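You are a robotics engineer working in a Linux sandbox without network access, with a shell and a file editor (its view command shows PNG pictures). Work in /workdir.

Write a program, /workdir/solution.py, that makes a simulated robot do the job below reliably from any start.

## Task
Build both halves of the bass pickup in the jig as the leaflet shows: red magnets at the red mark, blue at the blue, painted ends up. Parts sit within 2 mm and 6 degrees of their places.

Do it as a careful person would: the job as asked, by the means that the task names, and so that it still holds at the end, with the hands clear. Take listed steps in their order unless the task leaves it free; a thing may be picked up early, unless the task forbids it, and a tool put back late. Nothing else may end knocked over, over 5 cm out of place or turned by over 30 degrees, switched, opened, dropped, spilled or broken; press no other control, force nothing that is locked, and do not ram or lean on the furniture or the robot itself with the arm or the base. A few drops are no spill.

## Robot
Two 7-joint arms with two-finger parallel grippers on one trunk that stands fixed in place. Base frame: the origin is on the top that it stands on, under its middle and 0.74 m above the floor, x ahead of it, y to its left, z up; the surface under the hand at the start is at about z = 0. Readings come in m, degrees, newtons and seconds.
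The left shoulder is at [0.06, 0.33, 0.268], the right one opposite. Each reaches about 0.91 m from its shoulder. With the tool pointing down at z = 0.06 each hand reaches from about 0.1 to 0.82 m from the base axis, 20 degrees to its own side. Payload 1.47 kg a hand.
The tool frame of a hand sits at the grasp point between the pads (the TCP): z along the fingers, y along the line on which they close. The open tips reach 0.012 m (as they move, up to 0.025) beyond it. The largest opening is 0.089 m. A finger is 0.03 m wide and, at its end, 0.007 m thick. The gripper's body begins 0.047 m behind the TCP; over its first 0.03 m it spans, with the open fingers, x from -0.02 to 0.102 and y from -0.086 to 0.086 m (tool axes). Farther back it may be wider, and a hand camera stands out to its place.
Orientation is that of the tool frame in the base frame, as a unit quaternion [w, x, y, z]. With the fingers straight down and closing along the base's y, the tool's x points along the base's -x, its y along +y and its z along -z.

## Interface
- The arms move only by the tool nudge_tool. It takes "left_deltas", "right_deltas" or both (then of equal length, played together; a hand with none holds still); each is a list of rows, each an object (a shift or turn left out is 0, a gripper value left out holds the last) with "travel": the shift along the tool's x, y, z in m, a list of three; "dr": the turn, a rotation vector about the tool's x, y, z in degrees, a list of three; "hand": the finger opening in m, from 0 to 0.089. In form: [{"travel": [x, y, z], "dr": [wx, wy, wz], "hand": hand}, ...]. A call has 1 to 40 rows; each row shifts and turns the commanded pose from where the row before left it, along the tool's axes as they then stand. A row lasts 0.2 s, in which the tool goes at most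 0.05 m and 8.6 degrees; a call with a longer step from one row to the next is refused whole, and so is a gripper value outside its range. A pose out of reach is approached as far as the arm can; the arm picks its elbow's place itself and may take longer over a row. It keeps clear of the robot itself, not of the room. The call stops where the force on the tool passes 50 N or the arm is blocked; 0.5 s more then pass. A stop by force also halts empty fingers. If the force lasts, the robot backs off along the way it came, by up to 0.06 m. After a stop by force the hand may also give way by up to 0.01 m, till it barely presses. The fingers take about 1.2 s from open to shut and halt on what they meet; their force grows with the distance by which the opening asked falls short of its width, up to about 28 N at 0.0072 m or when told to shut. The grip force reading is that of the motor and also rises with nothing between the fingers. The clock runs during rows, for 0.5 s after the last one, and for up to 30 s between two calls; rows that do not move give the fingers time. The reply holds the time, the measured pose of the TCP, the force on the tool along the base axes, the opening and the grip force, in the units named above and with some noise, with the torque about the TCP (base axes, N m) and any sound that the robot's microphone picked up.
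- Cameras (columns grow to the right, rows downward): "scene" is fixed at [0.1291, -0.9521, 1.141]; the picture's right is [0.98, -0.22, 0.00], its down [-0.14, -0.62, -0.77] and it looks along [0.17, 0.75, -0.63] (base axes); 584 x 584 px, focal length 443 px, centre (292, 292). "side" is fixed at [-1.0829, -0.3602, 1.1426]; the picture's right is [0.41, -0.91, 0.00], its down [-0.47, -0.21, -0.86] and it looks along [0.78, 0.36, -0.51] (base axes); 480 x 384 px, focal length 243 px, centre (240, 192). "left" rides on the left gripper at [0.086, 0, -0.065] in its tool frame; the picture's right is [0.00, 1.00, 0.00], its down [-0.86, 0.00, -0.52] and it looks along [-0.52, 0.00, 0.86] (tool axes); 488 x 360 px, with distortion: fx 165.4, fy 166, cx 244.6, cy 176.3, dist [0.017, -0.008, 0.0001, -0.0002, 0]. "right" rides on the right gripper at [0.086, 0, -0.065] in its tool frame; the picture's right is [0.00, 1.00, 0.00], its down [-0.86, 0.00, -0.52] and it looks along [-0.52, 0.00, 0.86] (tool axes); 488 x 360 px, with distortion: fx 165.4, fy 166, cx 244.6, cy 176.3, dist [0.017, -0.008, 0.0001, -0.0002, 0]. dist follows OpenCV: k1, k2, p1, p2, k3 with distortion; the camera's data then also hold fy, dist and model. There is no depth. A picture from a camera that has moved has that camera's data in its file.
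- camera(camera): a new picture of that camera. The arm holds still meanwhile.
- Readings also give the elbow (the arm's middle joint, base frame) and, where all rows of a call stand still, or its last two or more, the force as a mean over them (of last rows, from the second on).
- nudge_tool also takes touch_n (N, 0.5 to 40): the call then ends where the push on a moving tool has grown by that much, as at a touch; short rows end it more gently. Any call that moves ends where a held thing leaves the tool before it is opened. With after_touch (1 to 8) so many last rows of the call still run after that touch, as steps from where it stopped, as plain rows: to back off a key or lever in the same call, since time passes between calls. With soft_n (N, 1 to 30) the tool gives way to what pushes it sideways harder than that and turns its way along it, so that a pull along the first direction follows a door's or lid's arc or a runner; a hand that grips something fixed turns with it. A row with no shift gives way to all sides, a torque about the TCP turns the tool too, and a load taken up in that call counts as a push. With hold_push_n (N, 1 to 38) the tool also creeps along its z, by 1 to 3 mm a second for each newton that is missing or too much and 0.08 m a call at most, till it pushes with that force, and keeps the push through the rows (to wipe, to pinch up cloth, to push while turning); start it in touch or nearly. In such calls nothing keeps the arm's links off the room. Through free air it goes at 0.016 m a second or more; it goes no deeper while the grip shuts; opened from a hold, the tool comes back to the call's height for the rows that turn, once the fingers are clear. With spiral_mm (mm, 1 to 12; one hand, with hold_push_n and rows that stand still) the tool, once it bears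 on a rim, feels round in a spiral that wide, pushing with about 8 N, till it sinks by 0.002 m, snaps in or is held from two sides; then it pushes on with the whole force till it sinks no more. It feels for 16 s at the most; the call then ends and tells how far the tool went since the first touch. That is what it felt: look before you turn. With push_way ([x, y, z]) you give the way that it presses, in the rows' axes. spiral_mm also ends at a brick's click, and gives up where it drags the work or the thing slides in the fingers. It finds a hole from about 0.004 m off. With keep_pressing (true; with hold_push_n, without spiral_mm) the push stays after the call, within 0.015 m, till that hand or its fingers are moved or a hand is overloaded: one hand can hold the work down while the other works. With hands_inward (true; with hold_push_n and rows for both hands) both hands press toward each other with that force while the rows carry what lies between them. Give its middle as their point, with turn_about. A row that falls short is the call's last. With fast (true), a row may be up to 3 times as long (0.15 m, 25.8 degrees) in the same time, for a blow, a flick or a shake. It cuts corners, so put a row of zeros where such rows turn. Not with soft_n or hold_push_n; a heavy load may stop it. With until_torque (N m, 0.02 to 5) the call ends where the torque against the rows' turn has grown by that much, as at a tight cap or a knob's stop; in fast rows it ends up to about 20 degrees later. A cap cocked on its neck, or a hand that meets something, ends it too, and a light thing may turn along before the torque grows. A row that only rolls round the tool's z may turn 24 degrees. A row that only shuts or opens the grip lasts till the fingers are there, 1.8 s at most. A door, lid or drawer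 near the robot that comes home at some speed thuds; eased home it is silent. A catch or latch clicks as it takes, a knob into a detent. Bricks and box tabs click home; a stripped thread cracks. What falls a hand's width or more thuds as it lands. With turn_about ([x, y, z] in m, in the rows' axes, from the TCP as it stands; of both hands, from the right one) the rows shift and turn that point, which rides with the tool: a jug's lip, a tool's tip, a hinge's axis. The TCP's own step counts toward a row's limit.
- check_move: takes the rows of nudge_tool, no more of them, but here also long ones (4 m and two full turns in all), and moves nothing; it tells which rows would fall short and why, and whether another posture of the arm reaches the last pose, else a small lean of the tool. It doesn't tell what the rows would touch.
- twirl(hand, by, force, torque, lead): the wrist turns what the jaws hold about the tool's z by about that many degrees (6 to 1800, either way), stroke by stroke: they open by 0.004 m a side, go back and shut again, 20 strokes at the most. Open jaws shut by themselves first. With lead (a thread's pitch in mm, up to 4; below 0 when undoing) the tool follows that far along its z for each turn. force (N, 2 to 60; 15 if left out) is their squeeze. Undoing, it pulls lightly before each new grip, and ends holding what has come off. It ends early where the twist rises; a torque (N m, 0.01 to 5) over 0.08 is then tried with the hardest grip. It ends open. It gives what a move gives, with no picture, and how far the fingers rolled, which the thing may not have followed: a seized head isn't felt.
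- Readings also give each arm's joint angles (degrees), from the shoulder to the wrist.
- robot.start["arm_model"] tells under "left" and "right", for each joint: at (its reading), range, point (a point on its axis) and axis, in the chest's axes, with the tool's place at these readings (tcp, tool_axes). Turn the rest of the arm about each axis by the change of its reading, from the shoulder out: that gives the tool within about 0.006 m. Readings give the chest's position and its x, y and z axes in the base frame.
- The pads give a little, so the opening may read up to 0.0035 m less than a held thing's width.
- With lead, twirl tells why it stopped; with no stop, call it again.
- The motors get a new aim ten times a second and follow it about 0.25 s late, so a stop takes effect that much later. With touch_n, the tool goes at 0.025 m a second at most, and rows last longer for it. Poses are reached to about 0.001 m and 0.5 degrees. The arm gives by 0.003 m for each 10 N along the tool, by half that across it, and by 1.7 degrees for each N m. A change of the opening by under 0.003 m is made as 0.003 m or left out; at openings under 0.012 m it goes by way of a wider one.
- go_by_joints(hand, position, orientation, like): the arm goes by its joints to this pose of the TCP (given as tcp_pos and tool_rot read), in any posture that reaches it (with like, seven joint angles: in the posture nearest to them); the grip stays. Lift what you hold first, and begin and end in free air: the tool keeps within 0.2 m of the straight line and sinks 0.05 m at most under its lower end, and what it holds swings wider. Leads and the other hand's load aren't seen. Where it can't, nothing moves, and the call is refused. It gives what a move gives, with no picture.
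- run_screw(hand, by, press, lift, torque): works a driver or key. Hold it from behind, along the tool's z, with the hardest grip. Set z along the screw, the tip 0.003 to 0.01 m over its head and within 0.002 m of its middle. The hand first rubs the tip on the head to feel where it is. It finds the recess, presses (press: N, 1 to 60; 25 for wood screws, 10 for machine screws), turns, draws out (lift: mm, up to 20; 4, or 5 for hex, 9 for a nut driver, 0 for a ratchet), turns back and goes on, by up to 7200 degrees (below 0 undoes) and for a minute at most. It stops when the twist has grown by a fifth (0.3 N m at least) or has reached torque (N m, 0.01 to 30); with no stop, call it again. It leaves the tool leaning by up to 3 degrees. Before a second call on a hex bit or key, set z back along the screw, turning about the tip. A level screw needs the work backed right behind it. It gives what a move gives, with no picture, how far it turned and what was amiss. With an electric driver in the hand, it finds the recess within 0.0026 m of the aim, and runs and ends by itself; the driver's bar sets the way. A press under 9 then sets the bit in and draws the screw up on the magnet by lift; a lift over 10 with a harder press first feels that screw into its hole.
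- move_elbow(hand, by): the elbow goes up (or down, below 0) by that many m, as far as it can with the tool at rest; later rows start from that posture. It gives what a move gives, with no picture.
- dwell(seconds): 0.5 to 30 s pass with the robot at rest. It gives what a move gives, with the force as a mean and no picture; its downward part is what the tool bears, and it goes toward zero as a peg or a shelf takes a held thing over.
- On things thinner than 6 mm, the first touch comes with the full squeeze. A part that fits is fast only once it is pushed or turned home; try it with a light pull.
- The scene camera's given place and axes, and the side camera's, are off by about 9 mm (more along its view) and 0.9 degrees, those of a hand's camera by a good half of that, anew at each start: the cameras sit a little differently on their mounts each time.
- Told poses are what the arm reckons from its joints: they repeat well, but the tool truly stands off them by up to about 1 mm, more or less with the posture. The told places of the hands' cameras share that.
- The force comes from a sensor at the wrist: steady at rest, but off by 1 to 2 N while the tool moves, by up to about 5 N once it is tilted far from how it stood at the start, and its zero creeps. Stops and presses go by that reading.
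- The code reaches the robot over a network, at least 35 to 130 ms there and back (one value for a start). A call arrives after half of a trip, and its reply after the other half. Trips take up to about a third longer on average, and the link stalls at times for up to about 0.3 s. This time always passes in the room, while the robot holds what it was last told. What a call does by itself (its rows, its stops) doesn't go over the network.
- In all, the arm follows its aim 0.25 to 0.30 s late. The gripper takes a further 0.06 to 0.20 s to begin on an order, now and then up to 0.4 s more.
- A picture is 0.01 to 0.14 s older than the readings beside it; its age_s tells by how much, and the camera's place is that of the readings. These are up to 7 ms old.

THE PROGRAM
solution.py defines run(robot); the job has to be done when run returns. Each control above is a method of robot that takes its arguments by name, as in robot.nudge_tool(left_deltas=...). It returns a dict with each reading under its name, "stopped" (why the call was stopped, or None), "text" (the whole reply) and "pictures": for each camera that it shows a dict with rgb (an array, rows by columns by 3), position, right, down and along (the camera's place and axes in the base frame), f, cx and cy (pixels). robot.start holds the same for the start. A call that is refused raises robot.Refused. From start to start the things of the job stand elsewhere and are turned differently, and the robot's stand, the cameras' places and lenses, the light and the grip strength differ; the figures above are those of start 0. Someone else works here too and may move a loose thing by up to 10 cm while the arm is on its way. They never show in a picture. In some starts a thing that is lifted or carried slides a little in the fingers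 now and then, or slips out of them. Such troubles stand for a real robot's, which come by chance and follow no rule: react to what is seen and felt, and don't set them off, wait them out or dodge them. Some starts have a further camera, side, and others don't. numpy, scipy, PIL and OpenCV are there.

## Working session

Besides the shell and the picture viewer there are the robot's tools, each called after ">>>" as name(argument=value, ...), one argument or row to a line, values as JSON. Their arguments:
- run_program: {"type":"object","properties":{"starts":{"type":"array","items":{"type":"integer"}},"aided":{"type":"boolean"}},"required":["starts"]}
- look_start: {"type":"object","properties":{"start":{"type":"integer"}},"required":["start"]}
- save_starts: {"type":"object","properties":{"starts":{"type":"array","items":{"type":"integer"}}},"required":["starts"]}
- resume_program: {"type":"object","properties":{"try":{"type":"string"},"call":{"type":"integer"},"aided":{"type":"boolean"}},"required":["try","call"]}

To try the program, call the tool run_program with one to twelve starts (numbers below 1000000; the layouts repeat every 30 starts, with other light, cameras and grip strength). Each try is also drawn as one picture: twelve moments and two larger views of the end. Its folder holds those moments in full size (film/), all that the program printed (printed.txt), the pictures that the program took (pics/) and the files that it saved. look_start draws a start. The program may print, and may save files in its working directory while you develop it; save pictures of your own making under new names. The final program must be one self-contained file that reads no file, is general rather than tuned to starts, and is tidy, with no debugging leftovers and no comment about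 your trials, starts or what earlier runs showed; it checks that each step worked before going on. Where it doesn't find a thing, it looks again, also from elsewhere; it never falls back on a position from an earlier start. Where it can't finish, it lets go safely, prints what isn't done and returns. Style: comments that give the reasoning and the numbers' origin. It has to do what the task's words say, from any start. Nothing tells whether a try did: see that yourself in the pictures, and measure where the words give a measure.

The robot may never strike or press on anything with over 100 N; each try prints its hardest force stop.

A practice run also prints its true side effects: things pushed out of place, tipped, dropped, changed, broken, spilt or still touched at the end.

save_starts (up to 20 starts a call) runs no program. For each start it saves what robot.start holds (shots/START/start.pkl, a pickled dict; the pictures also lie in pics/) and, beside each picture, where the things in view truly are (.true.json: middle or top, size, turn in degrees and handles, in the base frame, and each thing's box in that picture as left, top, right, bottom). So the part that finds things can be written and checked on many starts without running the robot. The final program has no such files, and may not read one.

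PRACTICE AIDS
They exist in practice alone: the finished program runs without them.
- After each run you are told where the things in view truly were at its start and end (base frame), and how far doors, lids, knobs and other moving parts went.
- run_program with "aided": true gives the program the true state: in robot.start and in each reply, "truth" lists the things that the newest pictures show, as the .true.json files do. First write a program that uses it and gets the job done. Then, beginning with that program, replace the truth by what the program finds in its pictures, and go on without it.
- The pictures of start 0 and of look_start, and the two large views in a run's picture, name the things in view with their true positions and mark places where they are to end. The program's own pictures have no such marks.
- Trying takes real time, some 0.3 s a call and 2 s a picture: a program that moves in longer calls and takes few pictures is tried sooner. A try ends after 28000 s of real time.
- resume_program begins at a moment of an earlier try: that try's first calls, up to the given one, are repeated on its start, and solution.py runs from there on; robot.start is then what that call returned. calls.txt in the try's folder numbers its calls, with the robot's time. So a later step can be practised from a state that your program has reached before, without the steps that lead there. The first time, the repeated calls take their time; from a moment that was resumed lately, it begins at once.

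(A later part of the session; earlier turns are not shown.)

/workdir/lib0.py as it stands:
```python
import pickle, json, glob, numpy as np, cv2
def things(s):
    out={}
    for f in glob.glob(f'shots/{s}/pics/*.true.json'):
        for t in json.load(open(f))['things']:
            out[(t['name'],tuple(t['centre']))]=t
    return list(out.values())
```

View /workdir/v/a.png

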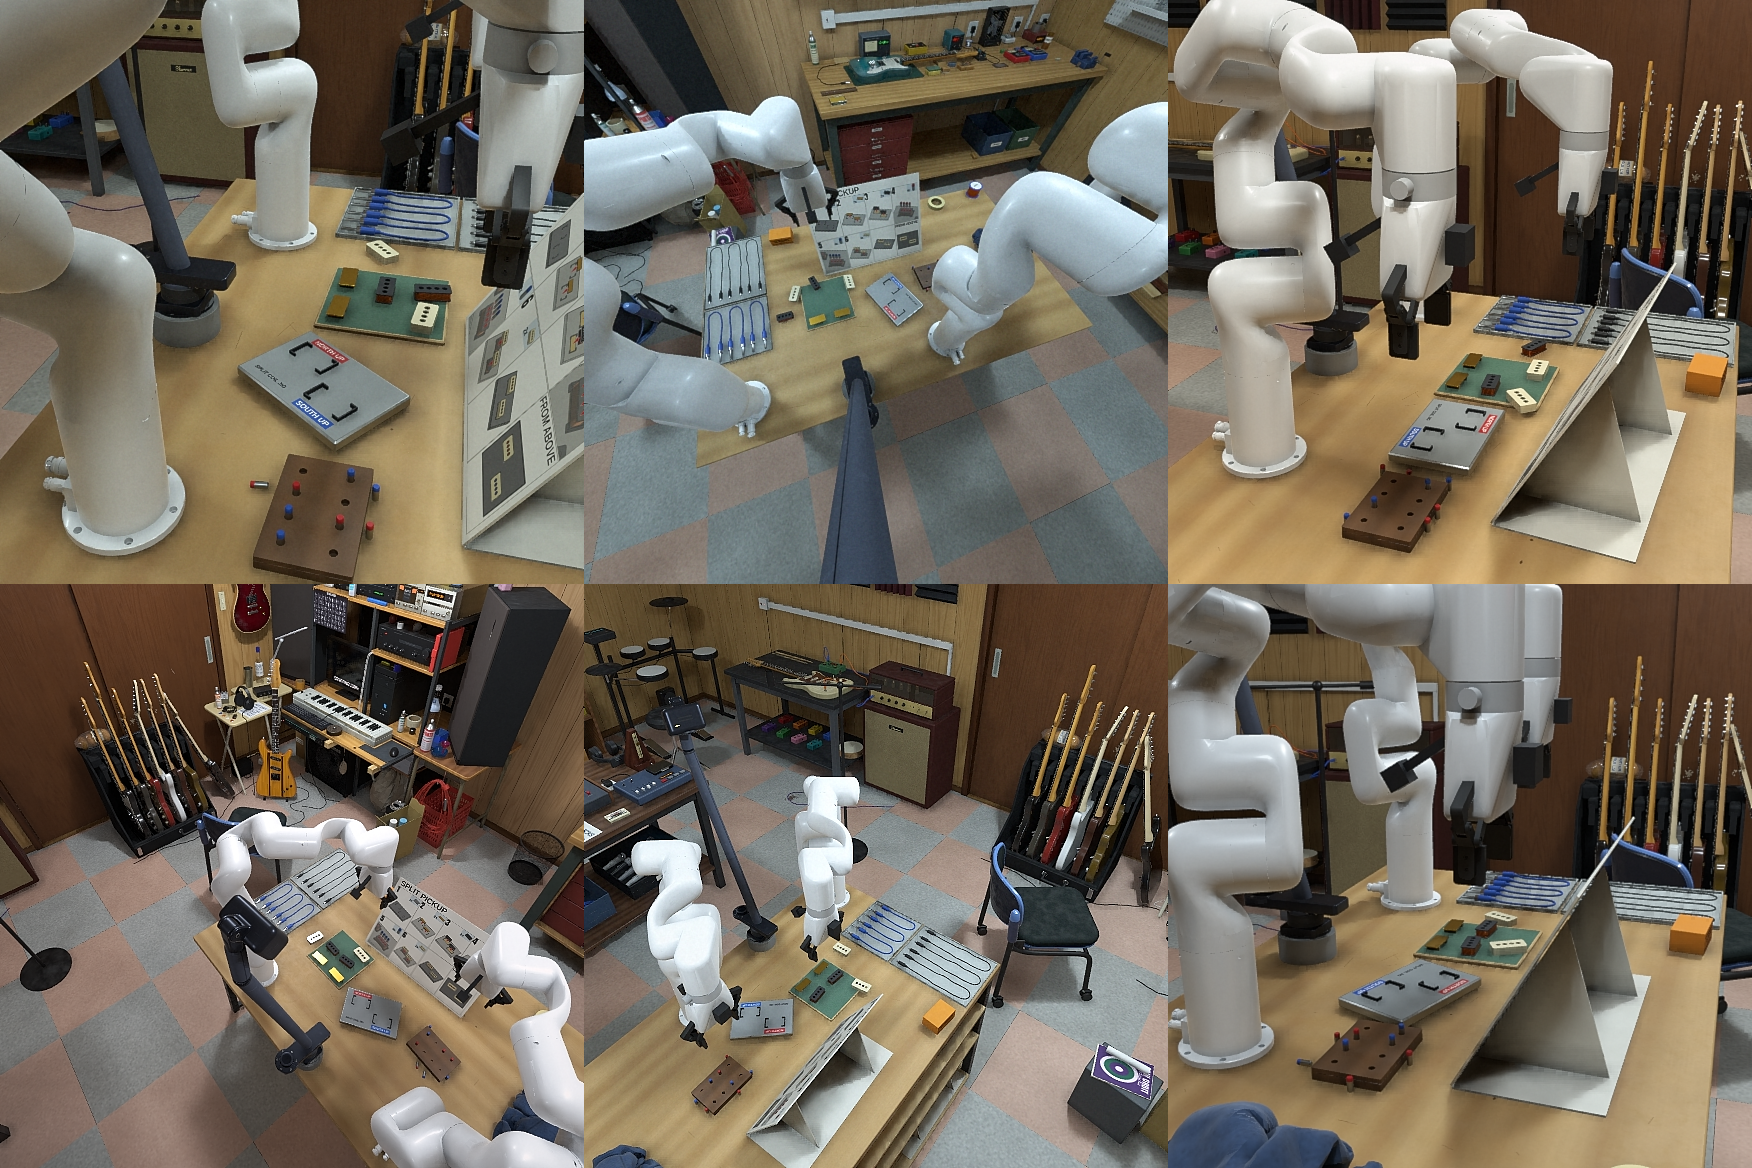

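View /workdir/v/b.png

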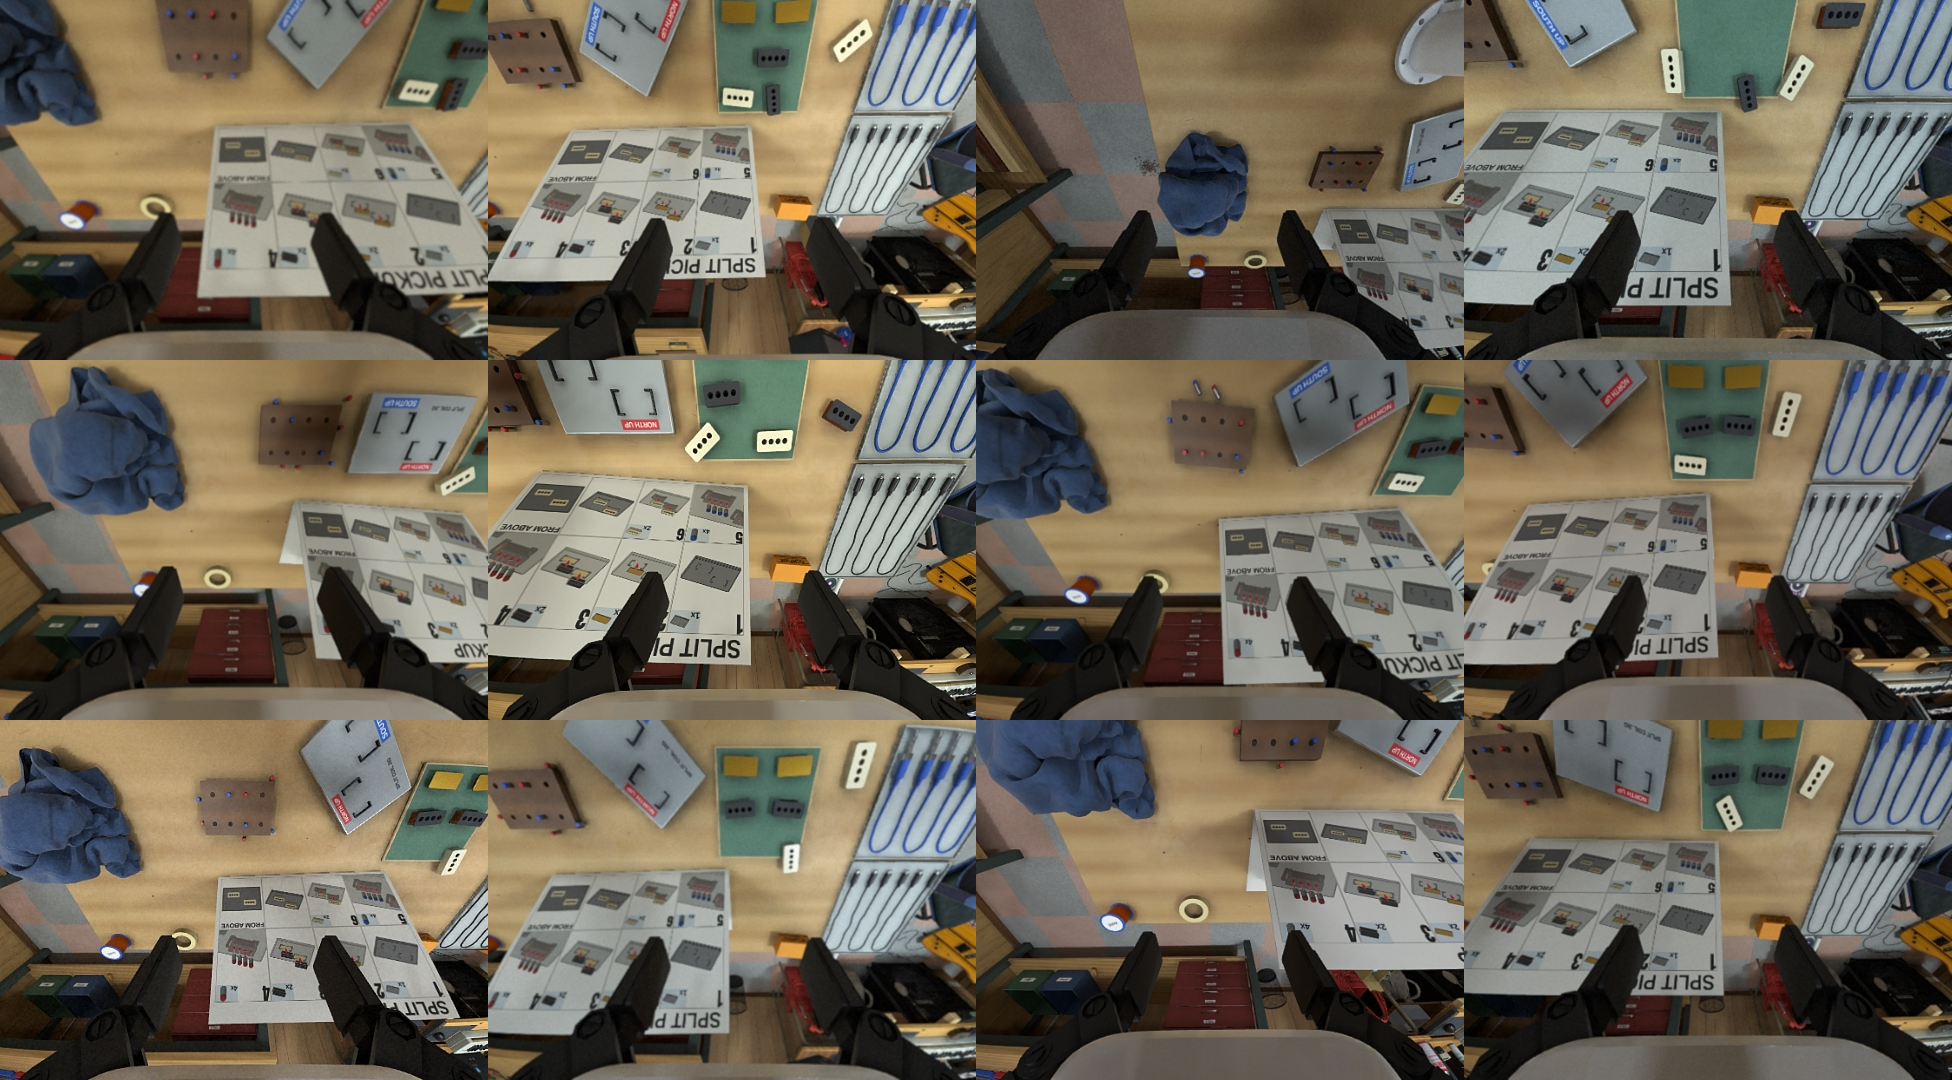

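```bash
cd /workdir; python3 - <<'E'
from lib0 import *
ab={'brass base plate':'P','coil board':'BOARD','north pole magnet':'N','south pole magnet':'S','pickup cover':'V','pickup jig':'JIG','pickup leaflet':'LEAF','wound coil':'C','magnet stand':'STAND'}
names=set()
for s in range(6,30):
    L=[]
    for t in sorted(things(s),key=lambda t:t['name']):
        names.add(t['name'])
        if t['name'] in ab:
            c=t['centre'];L.append(f"{ab[t['name']]}({c[0]*1000:.0f},{c[1]*1000:.0f},{c[2]*1000:.0f};{t['yaw']:.0f}"+(f" t{t['tilt']}" if t['tilt'] else '')+")")
    print(s,' '.join(L))
print(names)
E
```

```text
6 P(209,180,17;-87) P(209,90,17;-92) N(203,-281,10;-41) N(234,-284,22;-90) N(316,-297,10;-67) N(271,-379,10;-26) V(277,264,7;157) V(336,105,15;-149) JIG(241,-106,12;-109) LEAF(484,-126,133;-91) S(286,-252,22;-90) S(286,-284,22;-90) S(234,-316,22;-90) S(186,-341,4;90 t90) C(273,180,16;-94) C(273,90,16;-85)
7 P(259,230,17;-87) P(259,140,17;-92) BOARD(325,185,8;-90) N(284,-202,22;-90) N(284,-234,22;-90) N(336,-298,22;-90) V(388,259,15;-177) V(387,140,15;-96) JIG(244,-47,12;79) LEAF(559,-118,133;-85) S(345,-174,10;38) S(336,-234,22;-90) S(284,-266,22;-90) S(284,-298,22;-90) C(303,317,8;129) C(323,140,16;-85)
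8 P(209,180,17;-87) P(209,90,17;-92) BOARD(275,135,8;-90) STAND(260,-300,9;-90) N(203,-271,10;-89) N(315,-306,10;174) N(286,-348,22;-90) V(263,267,7;87) V(337,90,15;-96) JIG(257,-100,12;13) LEAF(489,-36,133;-90) S(286,-252,22;-90) S(316,-281,10;24) C(312,290,8;94) C(273,90,16;-85)
9 P(259,30,17;-87) P(259,-60,17;-92) BOARD(325,-15,8;-90) V(250,134,7;148) V(387,-60,15;-96) JIG(288,-260,12;-172) LEAF(556,-172,133;-89) S(363,-428,10;140) C(337,68,16;-89) C(323,-60,16;-85)
10 P(259,230,17;-87) P(259,140,17;-92) N(284,-202,22;-90) N(284,-234,22;-90) N(336,-266,22;-90) N(336,-298,22;-90) V(334,298,12;129 t8) V(387,140,15;-96) JIG(316,-32,12;118) LEAF(545,-86,133;-92) S(336,-202,22;-90) S(336,-234,22;-90) S(284,-266,22;-90) S(260,-327,10;17) C(256,325,8;-16) C(323,140,16;-85)
11 P(209,180,17;-87) P(209,90,17;-92) N(191,-297,4;-61 t90) N(234,-284,22;-90) N(286,-316,22;-90) N(263,-376,10;99) V(287,284,7;-119) V(376,165,14;24 t12) JIG(239,-91,12;73) LEAF(498,-91,133;-91) S(308,-222,10;178) S(316,-284,10;-14) S(234,-316,22;-90) S(234,-348,22;-90) C(274,167,16;94) C(273,90,16;-85)
12 P(209,180,17;-87) P(209,90,17;-92) BOARD(275,135,8;-90) N(233,-255,22;-85) N(291,-314,22;-85) N(331,-305,4;134 t90) V(334,272,7;141) V(337,90,15;-96) JIG(205,-88,12;145) LEAF(498,-51,133;-85) S(296,-207,4;-156 t90) S(288,-282,22;-85) S(199,-357,4;-84 t90) S(242,-351,22;-85) C(241,275,8;-2) C(273,90,16;-85)
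13 P(259,230,17;-87) P(259,140,17;-92) N(284,-202,22;-90) N(284,-234,22;-90) N(366,-323,10;-84) N(366,-266,10;-177) V(369,342,7;-92) V(387,140,15;-96) JIG(315,-64,12;-91) LEAF(533,-78,133;-91) S(336,-202,22;-90) S(336,-234,22;-90) S(284,-266,22;-90) S(284,-298,22;-90) C(315,261,16;-101) C(323,140,16;-85)
14 P(259,230,17;-87) P(259,140,17;-92) N(317,-174,10;-173) N(253,-276,10;61) N(336,-266,22;-90) N(336,-298,22;-90) V(387,230,15;-88) V(387,140,15;-96) JIG(310,-40,12;-90) LEAF(548,-19,133;-86) S(384,-215,4;89 t90) S(362,-185,10;-178) S(284,-266,22;-90) S(284,-298,22;-90) C(367,322,8;-152) C(323,140,16;-85)
15 P(259,230,17;-87) P(259,140,17;-92) BOARD(325,185,8;-90) N(264,-160,4;-147 t90) N(284,-234,22;-90) N(336,-266,22;-90) N(336,-298,22;-90) V(344,294,12;-50 t9) V(387,140,15;-96) JIG(310,-40,12;-90) S(336,-202,22;-90) S(364,-241,10;-20) S(284,-266,22;-90) S(284,-330,10;117) C(325,209,16;28) C(328,98,16;99)
16 P(209,280,17;-87) P(209,190,17;-92) N(190,-190,4;101 t90) N(202,-127,10;72) N(270,-275,10;-81) N(318,-258,10;117) V(337,280,15;-88) V(337,190,15;-96) JIG(260,10,12;-90) LEAF(505,-31,133;-90) S(286,-152,22;-90) S(286,-184,22;-90) S(190,-224,4;-86 t90) S(205,-255,10;121) C(210,392,8;-67) C(273,190,16;-85)
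17 P(209,180,17;-87) P(209,90,17;-92) N(207,-269,10;116) N(234,-284,22;-90) N(286,-316,22;-90) N(286,-348,22;-90) V(262,292,7;-43) V(337,90,15;-96) JIG(215,-84,12;141) LEAF(490,-35,133;-93) S(297,-226,10;-45) S(329,-326,4;95 t90) S(213,-378,10;-112) S(240,-379,10;-165) C(340,180,16;-65) C(273,90,16;-85)
18 P(209,180,17;-87) P(209,90,17;-92) N(233,-251,22;-87) N(234,-283,22;-87) N(288,-312,22;-87) N(289,-344,22;-87) V(199,276,7;86) V(337,90,15;-96) JIG(272,-50,12;179) LEAF(495,-77,133;-90) S(285,-248,22;-87) S(286,-280,22;-87) S(237,-379,10;-151) S(238,-347,22;-87) C(304,293,8;-143) C(355,214,16;175)
19 P(259,230,17;-87) P(259,140,17;-92) N(284,-202,22;-90) N(284,-234,22;-90) N(336,-266,22;-90) N(336,-298,22;-90) V(393,270,14;7 t16) V(387,140,15;-96) JIG(274,-42,12;93) LEAF(539,10,133;-88) S(363,-235,10;16) S(336,-234,22;-90) S(284,-266,22;-90) S(284,-298,22;-90) C(316,286,14;82 t12) C(330,108,16;-119)
20 P(209,80,17;-87) P(209,-10,17;-92) N(234,-352,22;-90) N(234,-384,22;-90) N(332,-465,4;88 t90) N(286,-448,22;-90) V(250,191,7;82) V(337,-10,15;-96) JIG(260,-190,12;-90) LEAF(493,-169,133;-90) S(314,-401,10;179) S(286,-384,22;-90) S(234,-416,22;-90) S(234,-448,22;-90) C(314,101,16;55) C(380,111,13;-84 t25)
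21 P(209,30,17;-87) P(209,-60,17;-92) N(234,-402,22;-90) N(202,-376,10;103) N(316,-507,10;101) N(332,-477,4;-91 t90) V(332,96,12;54 t9) V(337,-60,15;-96) JIG(262,-194,12;-6) LEAF(485,-194,133;-89) S(315,-424,10;-6) S(286,-434,22;-90) S(190,-465,4;87 t90) S(234,-498,22;-90) C(250,134,8;25) C(273,-60,16;-85)
22 P(259,30,17;-87) P(259,-60,17;-92) BOARD(325,-15,8;-90) N(284,-402,22;-90) N(284,-434,22;-90) N(365,-503,10;152) N(336,-498,22;-90) V(306,122,7;51) V(377,-76,15;88) JIG(308,-191,12;-176) S(323,-373,10;112) S(336,-434,22;-90) S(284,-466,22;-90) S(284,-498,22;-90) C(367,47,16;149) C(323,-60,16;-85)
23 P(209,80,17;-87) P(209,-10,17;-92) BOARD(275,35,8;-90) N(234,-352,22;-90) N(234,-384,22;-90) N(286,-416,22;-90) V(306,175,7;162) V(337,-10,15;-96) JIG(215,-183,12;-26) LEAF(505,-185,133;-88) S(251,-496,4;-172 t90) S(234,-448,22;-90) C(223,180,8;-24) C(268,-39,16;-131)
24 P(259,230,17;-87) P(259,140,17;-92) N(284,-202,22;-90) N(252,-185,10;125) N(336,-266,22;-90) N(311,-330,10;-116) V(387,230,15;-88) V(387,140,15;-96) JIG(337,-55,12;101) LEAF(552,-66,133;-95) S(336,-202,22;-90) S(336,-234,22;-90) S(254,-318,10;-142) S(284,-298,22;-90) C(288,345,8;25) C(320,98,16;42)
25 P(209,180,17;-87) P(209,90,17;-92) BOARD(275,135,8;-90) N(234,-252,22;-90) N(234,-284,22;-90) N(293,-377,10;-178) N(286,-348,22;-90) V(341,283,7;153) V(337,90,15;-96) JIG(260,-90,12;-90) LEAF(503,-70,133;-91) S(286,-252,22;-90) S(329,-304,4;95 t90) C(214,291,8;-5) C(271,99,16;88)
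26 P(259,230,17;-87) P(259,140,17;-92) N(253,-212,10;-75) N(265,-159,4;23 t90) N(336,-266,22;-90) N(340,-329,10;10) V(374,227,15;-23) V(387,140,15;-96) JIG(310,-40,12;-90) LEAF(557,-51,133;-86) S(336,-202,22;-90) S(364,-236,10;53) S(284,-266,22;-90) S(277,-340,4;-171 t90) C(342,344,8;69) C(323,140,16;-85)
27 P(248,236,17;-85) P(251,146,17;-90) N(284,-202,22;-90) N(284,-234,22;-90) N(344,-325,10;22) N(336,-298,22;-90) V(379,281,15;-92) V(379,149,15;-94) JIG(302,-47,12;32) LEAF(542,-47,133;-93) S(336,-202,22;-90) S(366,-192,10;148) S(267,-329,10;-157) S(284,-298,22;-90) C(319,281,16;-133) C(315,148,16;-83)
28 P(259,230,17;-87) P(259,140,17;-92) N(284,-202,22;-90) N(284,-234,22;-90) N(385,-278,4;-52 t90) N(336,-298,22;-90) V(371,292,11;171 t18) V(400,97,15;-80) JIG(279,-57,12;145) LEAF(558,11,133;-86) S(336,-202,22;-90) S(336,-234,22;-90) S(284,-266,22;-90) S(284,-329,10;163) C(283,313,8;80) C(323,140,16;-85)
29 P(259,80,17;-87) P(259,-10,17;-92) BOARD(325,35,8;-90) N(284,-352,22;-90) N(284,-384,22;-90) N(365,-460,10;113) N(336,-448,22;-90) V(369,186,7;53) V(368,-36,15;133) JIG(310,-190,12;-90) S(336,-352,22;-90) S(336,-384,22;-90) S(284,-416,22;-90) S(255,-411,10;167) C(254,179,8;-64) C(417,93,16;-56)
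{'blue tour t-shirt', 'pickup jig', 'power lead', 'south pole magnet', 'brass base plate', 'patch lead', 'pickup cover', 'pickup leaflet', 'magnet stand', 'screw carton', 'masking tape roll', 'power plug', 'coil board', 'wound coil', 'north pole magnet'}
```

>>> look_start(
  start=1,
)

```text
clock: 0.0
left_tcp_pos: [0.3828, 0.0826, 0.3354]
left_tool_rot: [0.0, 0.0, 1.0, 0.0]
left_contact_force: [0.0, -0.2, 0.0]
left_wrist_torque: [0.03, -0.01, 0.0]
left_gripper_width: 0.0887
left_finger_force: 0.0
left_joint angles: [42.2, -14.1, -4.1, 113.9, -1.0, 80.1, -141.6]
left_elbow: [0.047, 0.346, 0.5651]
right_tcp_pos: [0.3994, -0.2342, 0.3047]
right_tool_rot: [0.0, 0.001, 1.0, 0.0]
right_contact_force: [-0.1, 0.0, 0.0]
right_wrist_torque: [0.01, -0.01, 0.0]
right_gripper_width: 0.0887
right_finger_force: 0.0
right_joint angles: [76.3, -39.0, -44.9, 126.7, -26.6, 83.8, -138.3]
right_elbow: [0.059, -0.49, 0.519]
chest position: [-0.0, -0.0001, 0.2681]
chest axes: [[1.0, -0.0002, 0.0], [0.0002, 1.0, 0.0], [0.0, 0.0, 1.0]]
pictures: runs/003_start1/pics/000_scene.png, runs/003_start1/pics/000_right.png, runs/003_start1/pics/000_left.png, runs/003_start1/pics/000_side.png
```

```bash
cd /workdir; python3 - <<'E'
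import cv2,numpy as np
a=cv2.imread('runs/003_start1/pics/000_scene.png'); b=cv2.imread('shots/1/pics/000_scene.png')
cv2.imwrite('v/a.png',cv2.resize(b[220:584,200:584],None,fx=4,fy=4,interpolation=cv2.INTER_CUBIC))
cv2.imwrite('v/b.png',cv2.resize(a,None,fx=2,fy=2,interpolation=cv2.INTER_CUBIC))
E
```

```text
(no output)
```

View /workdir/v/a.png

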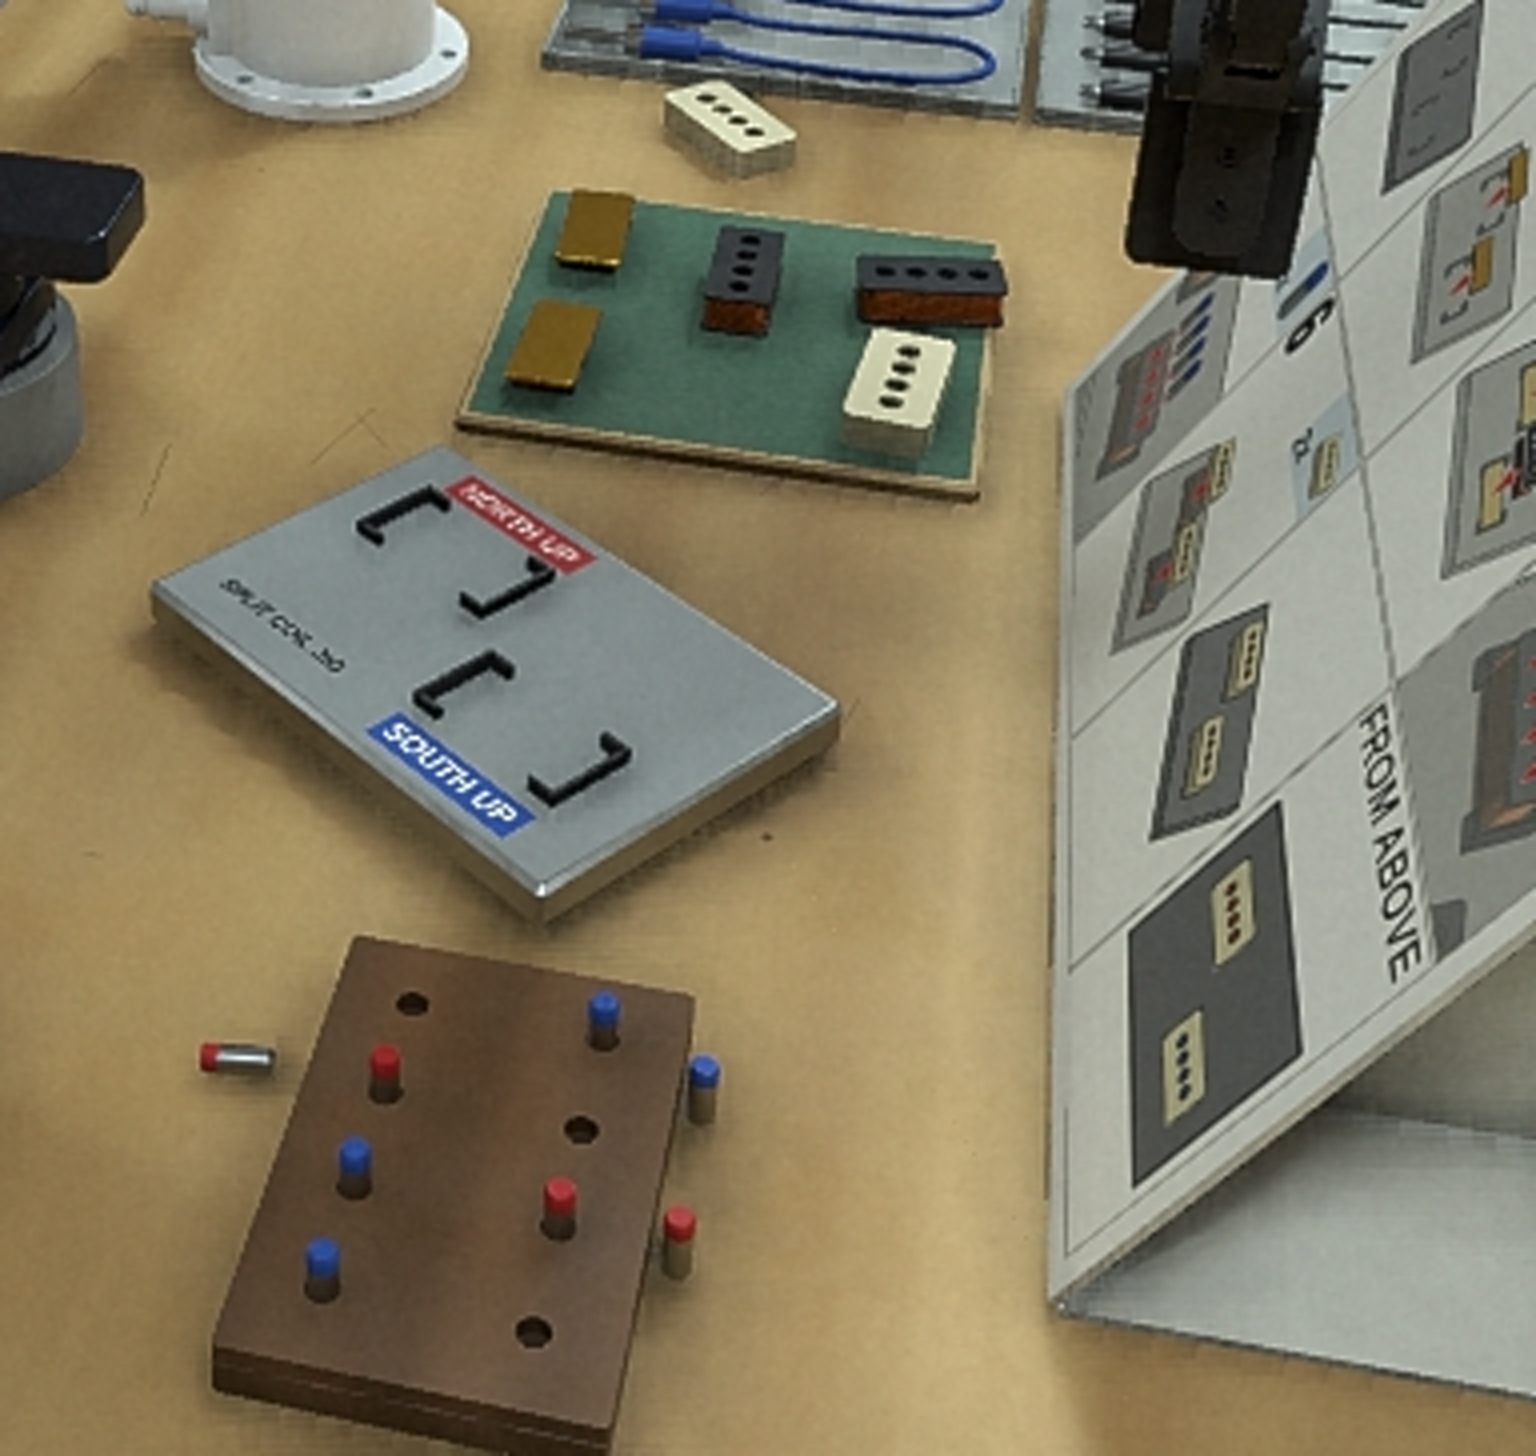

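View /workdir/v/b.png

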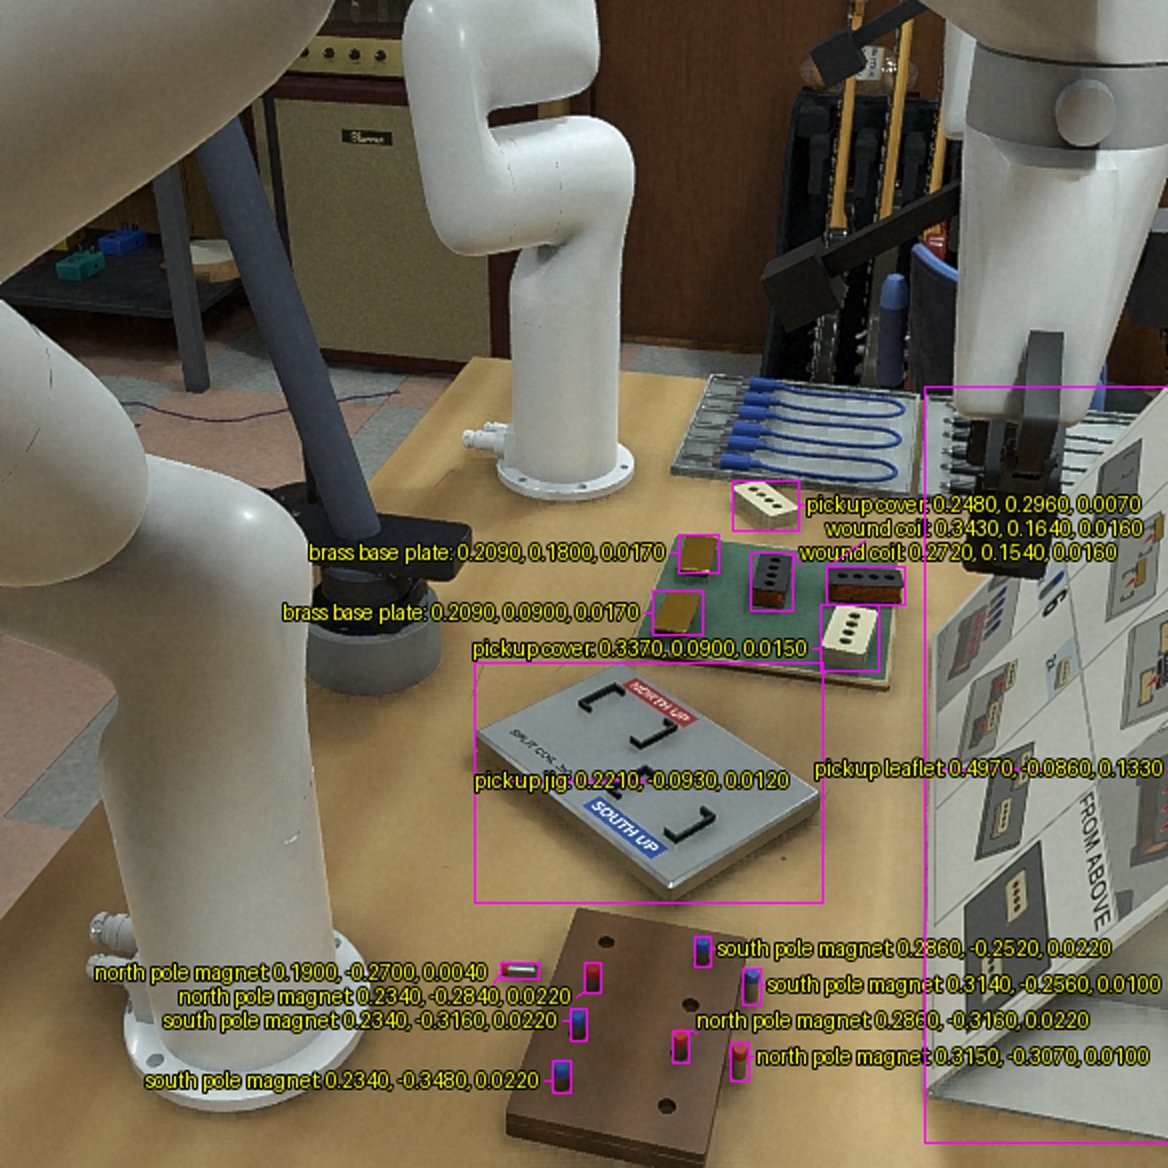

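```bash
cd /workdir; cat > base.py <<'E'
import numpy as np, cv2, pickle, time
from scipy.spatial.transform import Rotation as Rot

def qmat(q): return Rot.from_quat([q[1],q[2],q[3],q[0]]).as_matrix()
def mquat(R):
    q=Rot.from_matrix(R).as_quat(); return [float(q[3]),float(q[0]),float(q[1]),float(q[2])]
DOWN=np.diag([-1.,1,-1])
def Rz(a): return Rot.from_euler('z',a,degrees=True).as_matrix()
def down(yaw=0,pitch=0): return Rz(yaw)@DOWN@Rot.from_euler('y',pitch,degrees=True).as_matrix()
class Arm:
    def __init__(s,robot,side):
        s.r=robot; s.side=side; s.take(robot.start); s.log=[]
    def take(s,o):
        s.o=o; s.p=np.array(o[s.side+'_tcp_pos']); s.R=qmat(o[s.side+'_tool_rot']); s.f=np.array(o[s.side+'_contact_force']); s.w=o[s.side+'_gripper_width']
    def rows(s,p,R,hand=None,step=0.04,ang=8):
        p=np.array(p,float); rv=Rot.from_matrix(s.R.T@R).as_rotvec()
        n=int(max(1,np.ceil(np.linalg.norm(p-s.p)/step),np.ceil(np.degrees(np.linalg.norm(rv))/ang)))
        rows=[]
        for i in range(n):
            Ri=s.R@Rot.from_rotvec(rv*i/n).as_matrix()
            r={'travel':(Ri.T@(p-s.p)/n).tolist(),'dr':np.degrees(rv/n).tolist()}
            if hand is not None: r['hand']=hand
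            rows.append(r)
        return rows
    def nudge(s,rows,**k):
        o=s.r.nudge_tool(**{s.side+'_deltas':rows},**k); s.take(o); return o
    def go(s,p,R=None,hand=None,step=0.04,**k):
        R=s.R if R is None else R
        o=s.nudge(s.rows(p,R,hand,step),**k)
        print(s.side,'go',np.round(p,4),'err',np.round((s.p-p)*1000,1),np.round(np.degrees(Rot.from_matrix(R.T@s.R).as_rotvec()),2),'f',s.f,'w',s.w,o['stopped'],'t',o['clock'],list(o['pictures']),o[s.side+'_joint angles'])
        return o
    def pic(s,tag=''):
        o=s.r.camera(camera=s.side); s.take(o); s.log.append((tag,o)); return o['pictures'][s.side]
E
cat > ex1.py <<'E'
def run(robot):
    L=Arm(robot,'left'); R=Arm(robot,'right')
    print(robot.start.get('truth'))
    # leaflet
    for p,pitch in (([0.36,-0.2,0.22],-15),([0.38,-0.2,0.12],-15)):
        o=R.go(p,down(0,pitch)); R.pic('leaf')
    print(o['text'])
    o=R.go([0.3,-0.3,0.25],down(0))
    for p,pitch in (([0.39,0.03,0.22],-15),([0.39,-0.08,0.22],-15),([0.39,-0.08,0.12],-15),([0.39,0.03,0.12],-15)):
        o=L.go(p,down(0,pitch)); L.pic('leaf')
    for p,yaw in (([0.25,0.13,0.2],0),([0.25,0.13,0.08],0),([0.25,0.09,0.05],0),([0.33,0.09,0.05],0),([0.25,-0.09,0.12],0),([0.25,-0.09,0.06],0)):
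        o=L.go(p,down(yaw)); L.pic('x')
    o=L.go([0.3,0.3,0.25],down(0))
    for p,yaw in (([0.25,-0.3,0.15],0),([0.25,-0.3,0.07],0),([0.286,-0.316,0.055],0)):
        o=R.go(p,down(yaw)); R.pic('x')
    print(R.o['text'])
    print(robot.check_move(right_deltas=[{'travel':[0,0,-0.1],'dr':[0,0,170]}]))
    pickle.dump((L.log,R.log),open('log.pkl','wb'))
E
cat base.py ex1.py > solution.py
```

```text
(no output)
```

>>> run_program(
  starts=[1],
  aided=true,
)

```text
start 1: the program crashed; ended at 1 s after 2 calls; force stops 0; side effects: none; picture: runs/004_start1/film.png
truly, at the start (base frame, m): pickup jig middle [0.221, -0.093, 0.012], turned -36.0 degrees; brass base plate middle [0.209, 0.18, 0.017], turned -87.0 degrees; wound coil middle [0.272, 0.154, 0.016], turned -90.0 degrees; pickup cover middle [0.248, 0.296, 0.007], turned 132.0 degrees; north pole magnet middle [0.19, -0.27, 0.004], turned -82.0 degrees; north pole magnet middle [0.234, -0.284, 0.022], turned -90.0 degrees; north pole magnet middle [0.286, -0.316, 0.022], turned -90.0 degrees; north pole magnet middle [0.315, -0.307, 0.01], turned -3.0 degrees; brass base plate middle [0.209, 0.09, 0.017], turned -92.0 degrees; wound coil middle [0.343, 0.164, 0.016], turned 10.0 degrees; pickup cover middle [0.337, 0.09, 0.015], turned -96.0 degrees; south pole magnet middle [0.286, -0.252, 0.022], turned -90.0 degrees; south pole magnet middle [0.314, -0.256, 0.01], turned 72.0 degrees; south pole magnet middle [0.234, -0.316, 0.022], turned -90.0 degrees; south pole magnet middle [0.234, -0.348, 0.022], turned -90.0 degrees; pickup leaflet middle [0.497, -0.086, 0.133], turned -89.0 degrees
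truly, at the end (base frame, m): pickup jig middle [0.221, -0.093, 0.012], turned -36.0 degrees; brass base plate middle [0.209, 0.18, 0.017], turned -87.0 degrees; wound coil middle [0.272, 0.154, 0.016], turned -90.0 degrees; pickup cover middle [0.248, 0.296, 0.007], turned 132.0 degrees; north pole magnet middle [0.19, -0.27, 0.004], turned -82.0 degrees; north pole magnet middle [0.234, -0.284, 0.022], turned -90.0 degrees; north pole magnet middle [0.286, -0.316, 0.022], turned -90.0 degrees; north pole magnet middle [0.315, -0.307, 0.01], turned -3.0 degrees; brass base plate middle [0.209, 0.09, 0.017], turned -92.0 degrees; wound coil middle [0.343, 0.164, 0.016], turned 10.0 degrees; pickup cover middle [0.337, 0.09, 0.015], turned -96.0 degrees; south pole magnet middle [0.286, -0.252, 0.022], turned -90.0 degrees; south pole magnet middle [0.314, -0.256, 0.01], turned 72.0 degrees; south pole magnet middle [0.234, -0.316, 0.022], turned -90.0 degrees; south pole magnet middle [0.234, -0.348, 0.022], turned -90.0 degrees; pickup leaflet middle [0.497, -0.086, 0.133], turned -89.0 degrees
aw': -90.0, 'tilt': 0, 'foot_top_z': [0.012, 0.032]}, {'name': 'north pole magnet', 'centre': [0.286, -0.316, 0.022], 'size': [0.008, 0.008, 0.02], 'yaw': -90.0, 'tilt': 0, 'foot_top_z': [0.012, 0.032]}, {'name': 'north pole magnet', 'centre': [0.315, -0.307, 0.01], 'size': [0.008, 0.008, 0.02], 'yaw': -3.0, 'tilt': 0, 'foot_top_z': [0.0, 0.02]}, {'name': 'brass base plate', 'centre': [0.209, 0.09, 0.017], 'size': [0.056, 0.026, 0.002], 'yaw': -92.0, 'tilt': 0, 'foot_top_z': [0.016, 0.018]}, {'name': 'wound coil', 'centre': [0.343, 0.164, 0.016], 'size': [0.056, 0.026, 0.016], 'yaw': 10.0, 'tilt': 0, 'foot_top_z': [0.008, 0.024]}, {'name': 'pickup cover', 'centre': [0.337, 0.09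, 0.015], 'size': [0.061, 0.031, 0.014], 'yaw': -96.0, 'tilt': 0, 'foot_top_z': [0.008, 0.022]}, {'name': 'south pole magnet', 'centre': [0.286, -0.252, 0.022], 'size': [0.008, 0.008, 0.02], 'yaw': -90.0, 'tilt': 0, 'foot_top_z': [0.012, 0.032]}, {'name': 'south pole magnet', 'centre': [0.314, -0.256, 0.01], 'size': [0.008, 0.008, 0.02], 'yaw': 72.0, 'tilt': 0, 'foot_top_z': [0.0, 0.02]}, {'name': 'south pole magnet', 'centre': [0.234, -0.316, 0.022], 'size': [0.008, 0.008, 0.02], 'yaw': -90.0, 'tilt': 0, 'foot_top_z': [0.012, 0.032]}, {'name': 'south pole magnet', 'centre': [0.234, -0.348, 0.022], 'size': [0.008, 0.008, 0.02], 'yaw': -90.0, 'tilt': 0, 'foot_top_z': [0.012, 0.032]}, {'name': 'pickup leaflet', 'centre': [0.497, -0.086, 0.133], 'size': [0.42, 0.193, 0.265], 'yaw': -89.0, 'tilt': 0, 'foot_top_z': [0.0, 0.265]}]
right go [ 0.36 -0.2   0.22] err [-0.7  0.1 -0.3] [-0.26 -0.06 -0.2 ] f [-0.2 -0.1  0.2] w 0.0887 None t 1.2 [] [67.9, -48.2, -35.2, 153.9, -40.5, 61.8, -122.5]
Traceback (most recent call last):
  File "solution.py", line 39, in run
    o=R.go(p,down(0,pitch)); R.pic('leaf')
                             ~~~~~^^^^^^^^
  File "solution.py", line 33, in pic
    o=s.r.camera(camera=s.side); s.take(o); s.log.append((tag,o)); return o['pictures'][s.side]
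                                 ~~~~~~^^^
  File "solution.py", line 14, in take
    s.o=o; s.p=np.array(o[s.side+'_tcp_pos']); s.R=qmat(o[s.side+'_tool_rot']); s.f=np.array(o[s.side+'_contact_force']); s.w=o[s.side+'_gripper_width']
                        ~^^^^^^^^^^^^^^^^^^^
KeyError: 'right_tcp_pos'
```

```bash
cd /workdir; sed -i "s/o=s.r.camera(camera=s.side); s.take(o); s.log.append((tag,o))/o=s.r.camera(camera=s.side); s.log.append((tag,s.o,o))/" base.py; sed -i "s/print(robot.start.get('truth'))/print({k:v for k,v in robot.camera(camera='left').items() if k not in ('truth','pictures')})/" ex1.py; cat base.py ex1.py > solution.py
```

```text
(no output)
```

>>> run_program(
  starts=[1],
  aided=true,
)

```text
start 1: the program ran to its end; ended at 25 s after 34 calls; force stops 0; side effects: none; picture: runs/005_start1/film.png
truly, at the start (base frame, m): pickup jig middle [0.221, -0.093, 0.012], turned -36.0 degrees; brass base plate middle [0.209, 0.18, 0.017], turned -87.0 degrees; wound coil middle [0.272, 0.154, 0.016], turned -90.0 degrees; pickup cover middle [0.248, 0.296, 0.007], turned 132.0 degrees; north pole magnet middle [0.19, -0.27, 0.004], turned -82.0 degrees; north pole magnet middle [0.234, -0.284, 0.022], turned -90.0 degrees; north pole magnet middle [0.286, -0.316, 0.022], turned -90.0 degrees; north pole magnet middle [0.315, -0.307, 0.01], turned -3.0 degrees; brass base plate middle [0.209, 0.09, 0.017], turned -92.0 degrees; wound coil middle [0.343, 0.164, 0.016], turned 10.0 degrees; pickup cover middle [0.337, 0.09, 0.015], turned -96.0 degrees; south pole magnet middle [0.286, -0.252, 0.022], turned -90.0 degrees; south pole magnet middle [0.314, -0.256, 0.01], turned 72.0 degrees; south pole magnet middle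 [0.234, -0.316, 0.022], turned -90.0 degrees; south pole magnet middle [0.234, -0.348, 0.022], turned -90.0 degrees; pickup leaflet middle [0.497, -0.086, 0.133], turned -89.0 degrees
truly, at the end (base frame, m): pickup jig middle [0.221, -0.093, 0.012], turned -36.0 degrees; brass base plate middle [0.209, 0.18, 0.017], turned -87.0 degrees; wound coil middle [0.272, 0.154, 0.016], turned -90.0 degrees; pickup cover middle [0.248, 0.296, 0.007], turned 132.0 degrees; north pole magnet middle [0.19, -0.27, 0.004], turned -82.0 degrees; north pole magnet middle [0.234, -0.284, 0.022], turned -90.0 degrees; north pole magnet middle [0.286, -0.316, 0.022], turned -90.0 degrees; north pole magnet middle [0.315, -0.307, 0.01], turned -3.0 degrees; brass base plate middle [0.209, 0.09, 0.017], turned -92.0 degrees; wound coil middle [0.343, 0.164, 0.016], turned 10.0 degrees; pickup cover middle [0.337, 0.09, 0.015], turned -96.0 degrees; south pole magnet middle [0.286, -0.252, 0.022], turned -90.0 degrees; south pole magnet middle [0.314, -0.256, 0.01], turned 72.0 degrees; south pole magnet middle [0.234, -0.316, 0.022], turned -90.0 degrees; south pole magnet middle [0.234, -0.348, 0.022], turned -90.0 degrees; magnet stand middle [0.26, -0.3, 0.009], turned -90.0 degrees
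s: [[1.0, 0.0, 0.0], [0.0, 1.0, 0.0], [0.0, 0.0, 1.0]]
{'stopped': None, 'text': 'every row is in reach', 'every row is in reach': '', 'truth': [{'name': 'pickup jig', 'centre': [0.221, -0.093, 0.012], 'size': [0.19, 0.13, 0.023], 'yaw': -36.0, 'tilt': 0, 'foot_top_z': [0.0, 0.023]}, {'name': 'brass base plate', 'centre': [0.209, 0.18, 0.017], 'size': [0.056, 0.026, 0.002], 'yaw': -87.0, 'tilt': 0, 'foot_top_z': [0.016, 0.018]}, {'name': 'wound coil', 'centre': [0.272, 0.154, 0.016], 'size': [0.056, 0.026, 0.016], 'yaw': -90.0, 'tilt': 0, 'foot_top_z': [0.008, 0.024]}, {'name': 'pickup cover', 'centre': [0.248, 0.296, 0.007], 'size': [0.061, 0.031, 0.014], 'yaw': 132.0, 'tilt': 0, 'foot_top_z': [0.0, 0.014]}, {'name': 'north pole magnet', 'centre': [0.19, -0.27, 0.004], 'size': [0.008, 0.008, 0.02], 'yaw': -82.0, 'tilt': 90, 'foot_top_z': [-0.001, 0.009]}, {'name': 'north pole magnet', 'centre': [0.234, -0.284, 0.022], 'size': [0.008, 0.008, 0.02], 'yaw': -90.0, 'tilt': 0, 'foot_top_z': [0.012, 0.032]}, {'name': 'north pole magnet', 'centre': [0.286, -0.316, 0.022], 'size': [0.008, 0.008, 0.02], 'yaw': -90.0, 'tilt': 0, 'foot_top_z': [0.012, 0.032]}, {'name': 'north pole magnet', 'centre': [0.315, -0.307, 0.01], 'size': [0.008, 0.008, 0.02], 'yaw': -3.0, 'tilt': 0, 'foot_top_z': [0.0, 0.02]}, {'name': 'brass base plate', 'centre': [0.209, 0.09, 0.017], 'size': [0.056, 0.026, 0.002], 'yaw': -92.0, 'tilt': 0, 'foot_top_z': [0.016, 0.018]}, {'name': 'wound coil', 'centre': [0.343, 0.164, 0.016], 'size': [0.056, 0.026, 0.016], 'yaw': 10.0, 'tilt': 0, 'foot_top_z': [0.008, 0.024]}, {'name': 'pickup cover', 'centre': [0.337, 0.09, 0.015], 'size': [0.061, 0.031, 0.014], 'yaw': -96.0, 'tilt': 0, 'foot_top_z': [0.008, 0.022]}, {'name': 'south pole magnet', 'centre': [0.286, -0.252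, 0.022], 'size': [0.008, 0.008, 0.02], 'yaw': -90.0, 'tilt': 0, 'foot_top_z': [0.012, 0.032]}, {'name': 'south pole magnet', 'centre': [0.314, -0.256, 0.01], 'size': [0.008, 0.008, 0.02], 'yaw': 72.0, 'tilt': 0, 'foot_top_z': [0.0, 0.02]}, {'name': 'south pole magnet', 'centre': [0.234, -0.316, 0.022], 'size': [0.008, 0.008, 0.02], 'yaw': -90.0, 'tilt': 0, 'foot_top_z': [0.012, 0.032]}, {'name': 'south pole magnet', 'centre': [0.234, -0.348, 0.022], 'size': [0.008, 0.008, 0.02], 'yaw': -90.0, 'tilt': 0, 'foot_top_z': [0.012, 0.032]}, {'name': 'magnet stand', 'centre': [0.26, -0.3, 0.009], 'size': [0.14, 0.096, 0.018], 'yaw': -90.0, 'tilt': 0, 'foot_top_z': [0.0, 0.018]}], 'pictures': {}}
```

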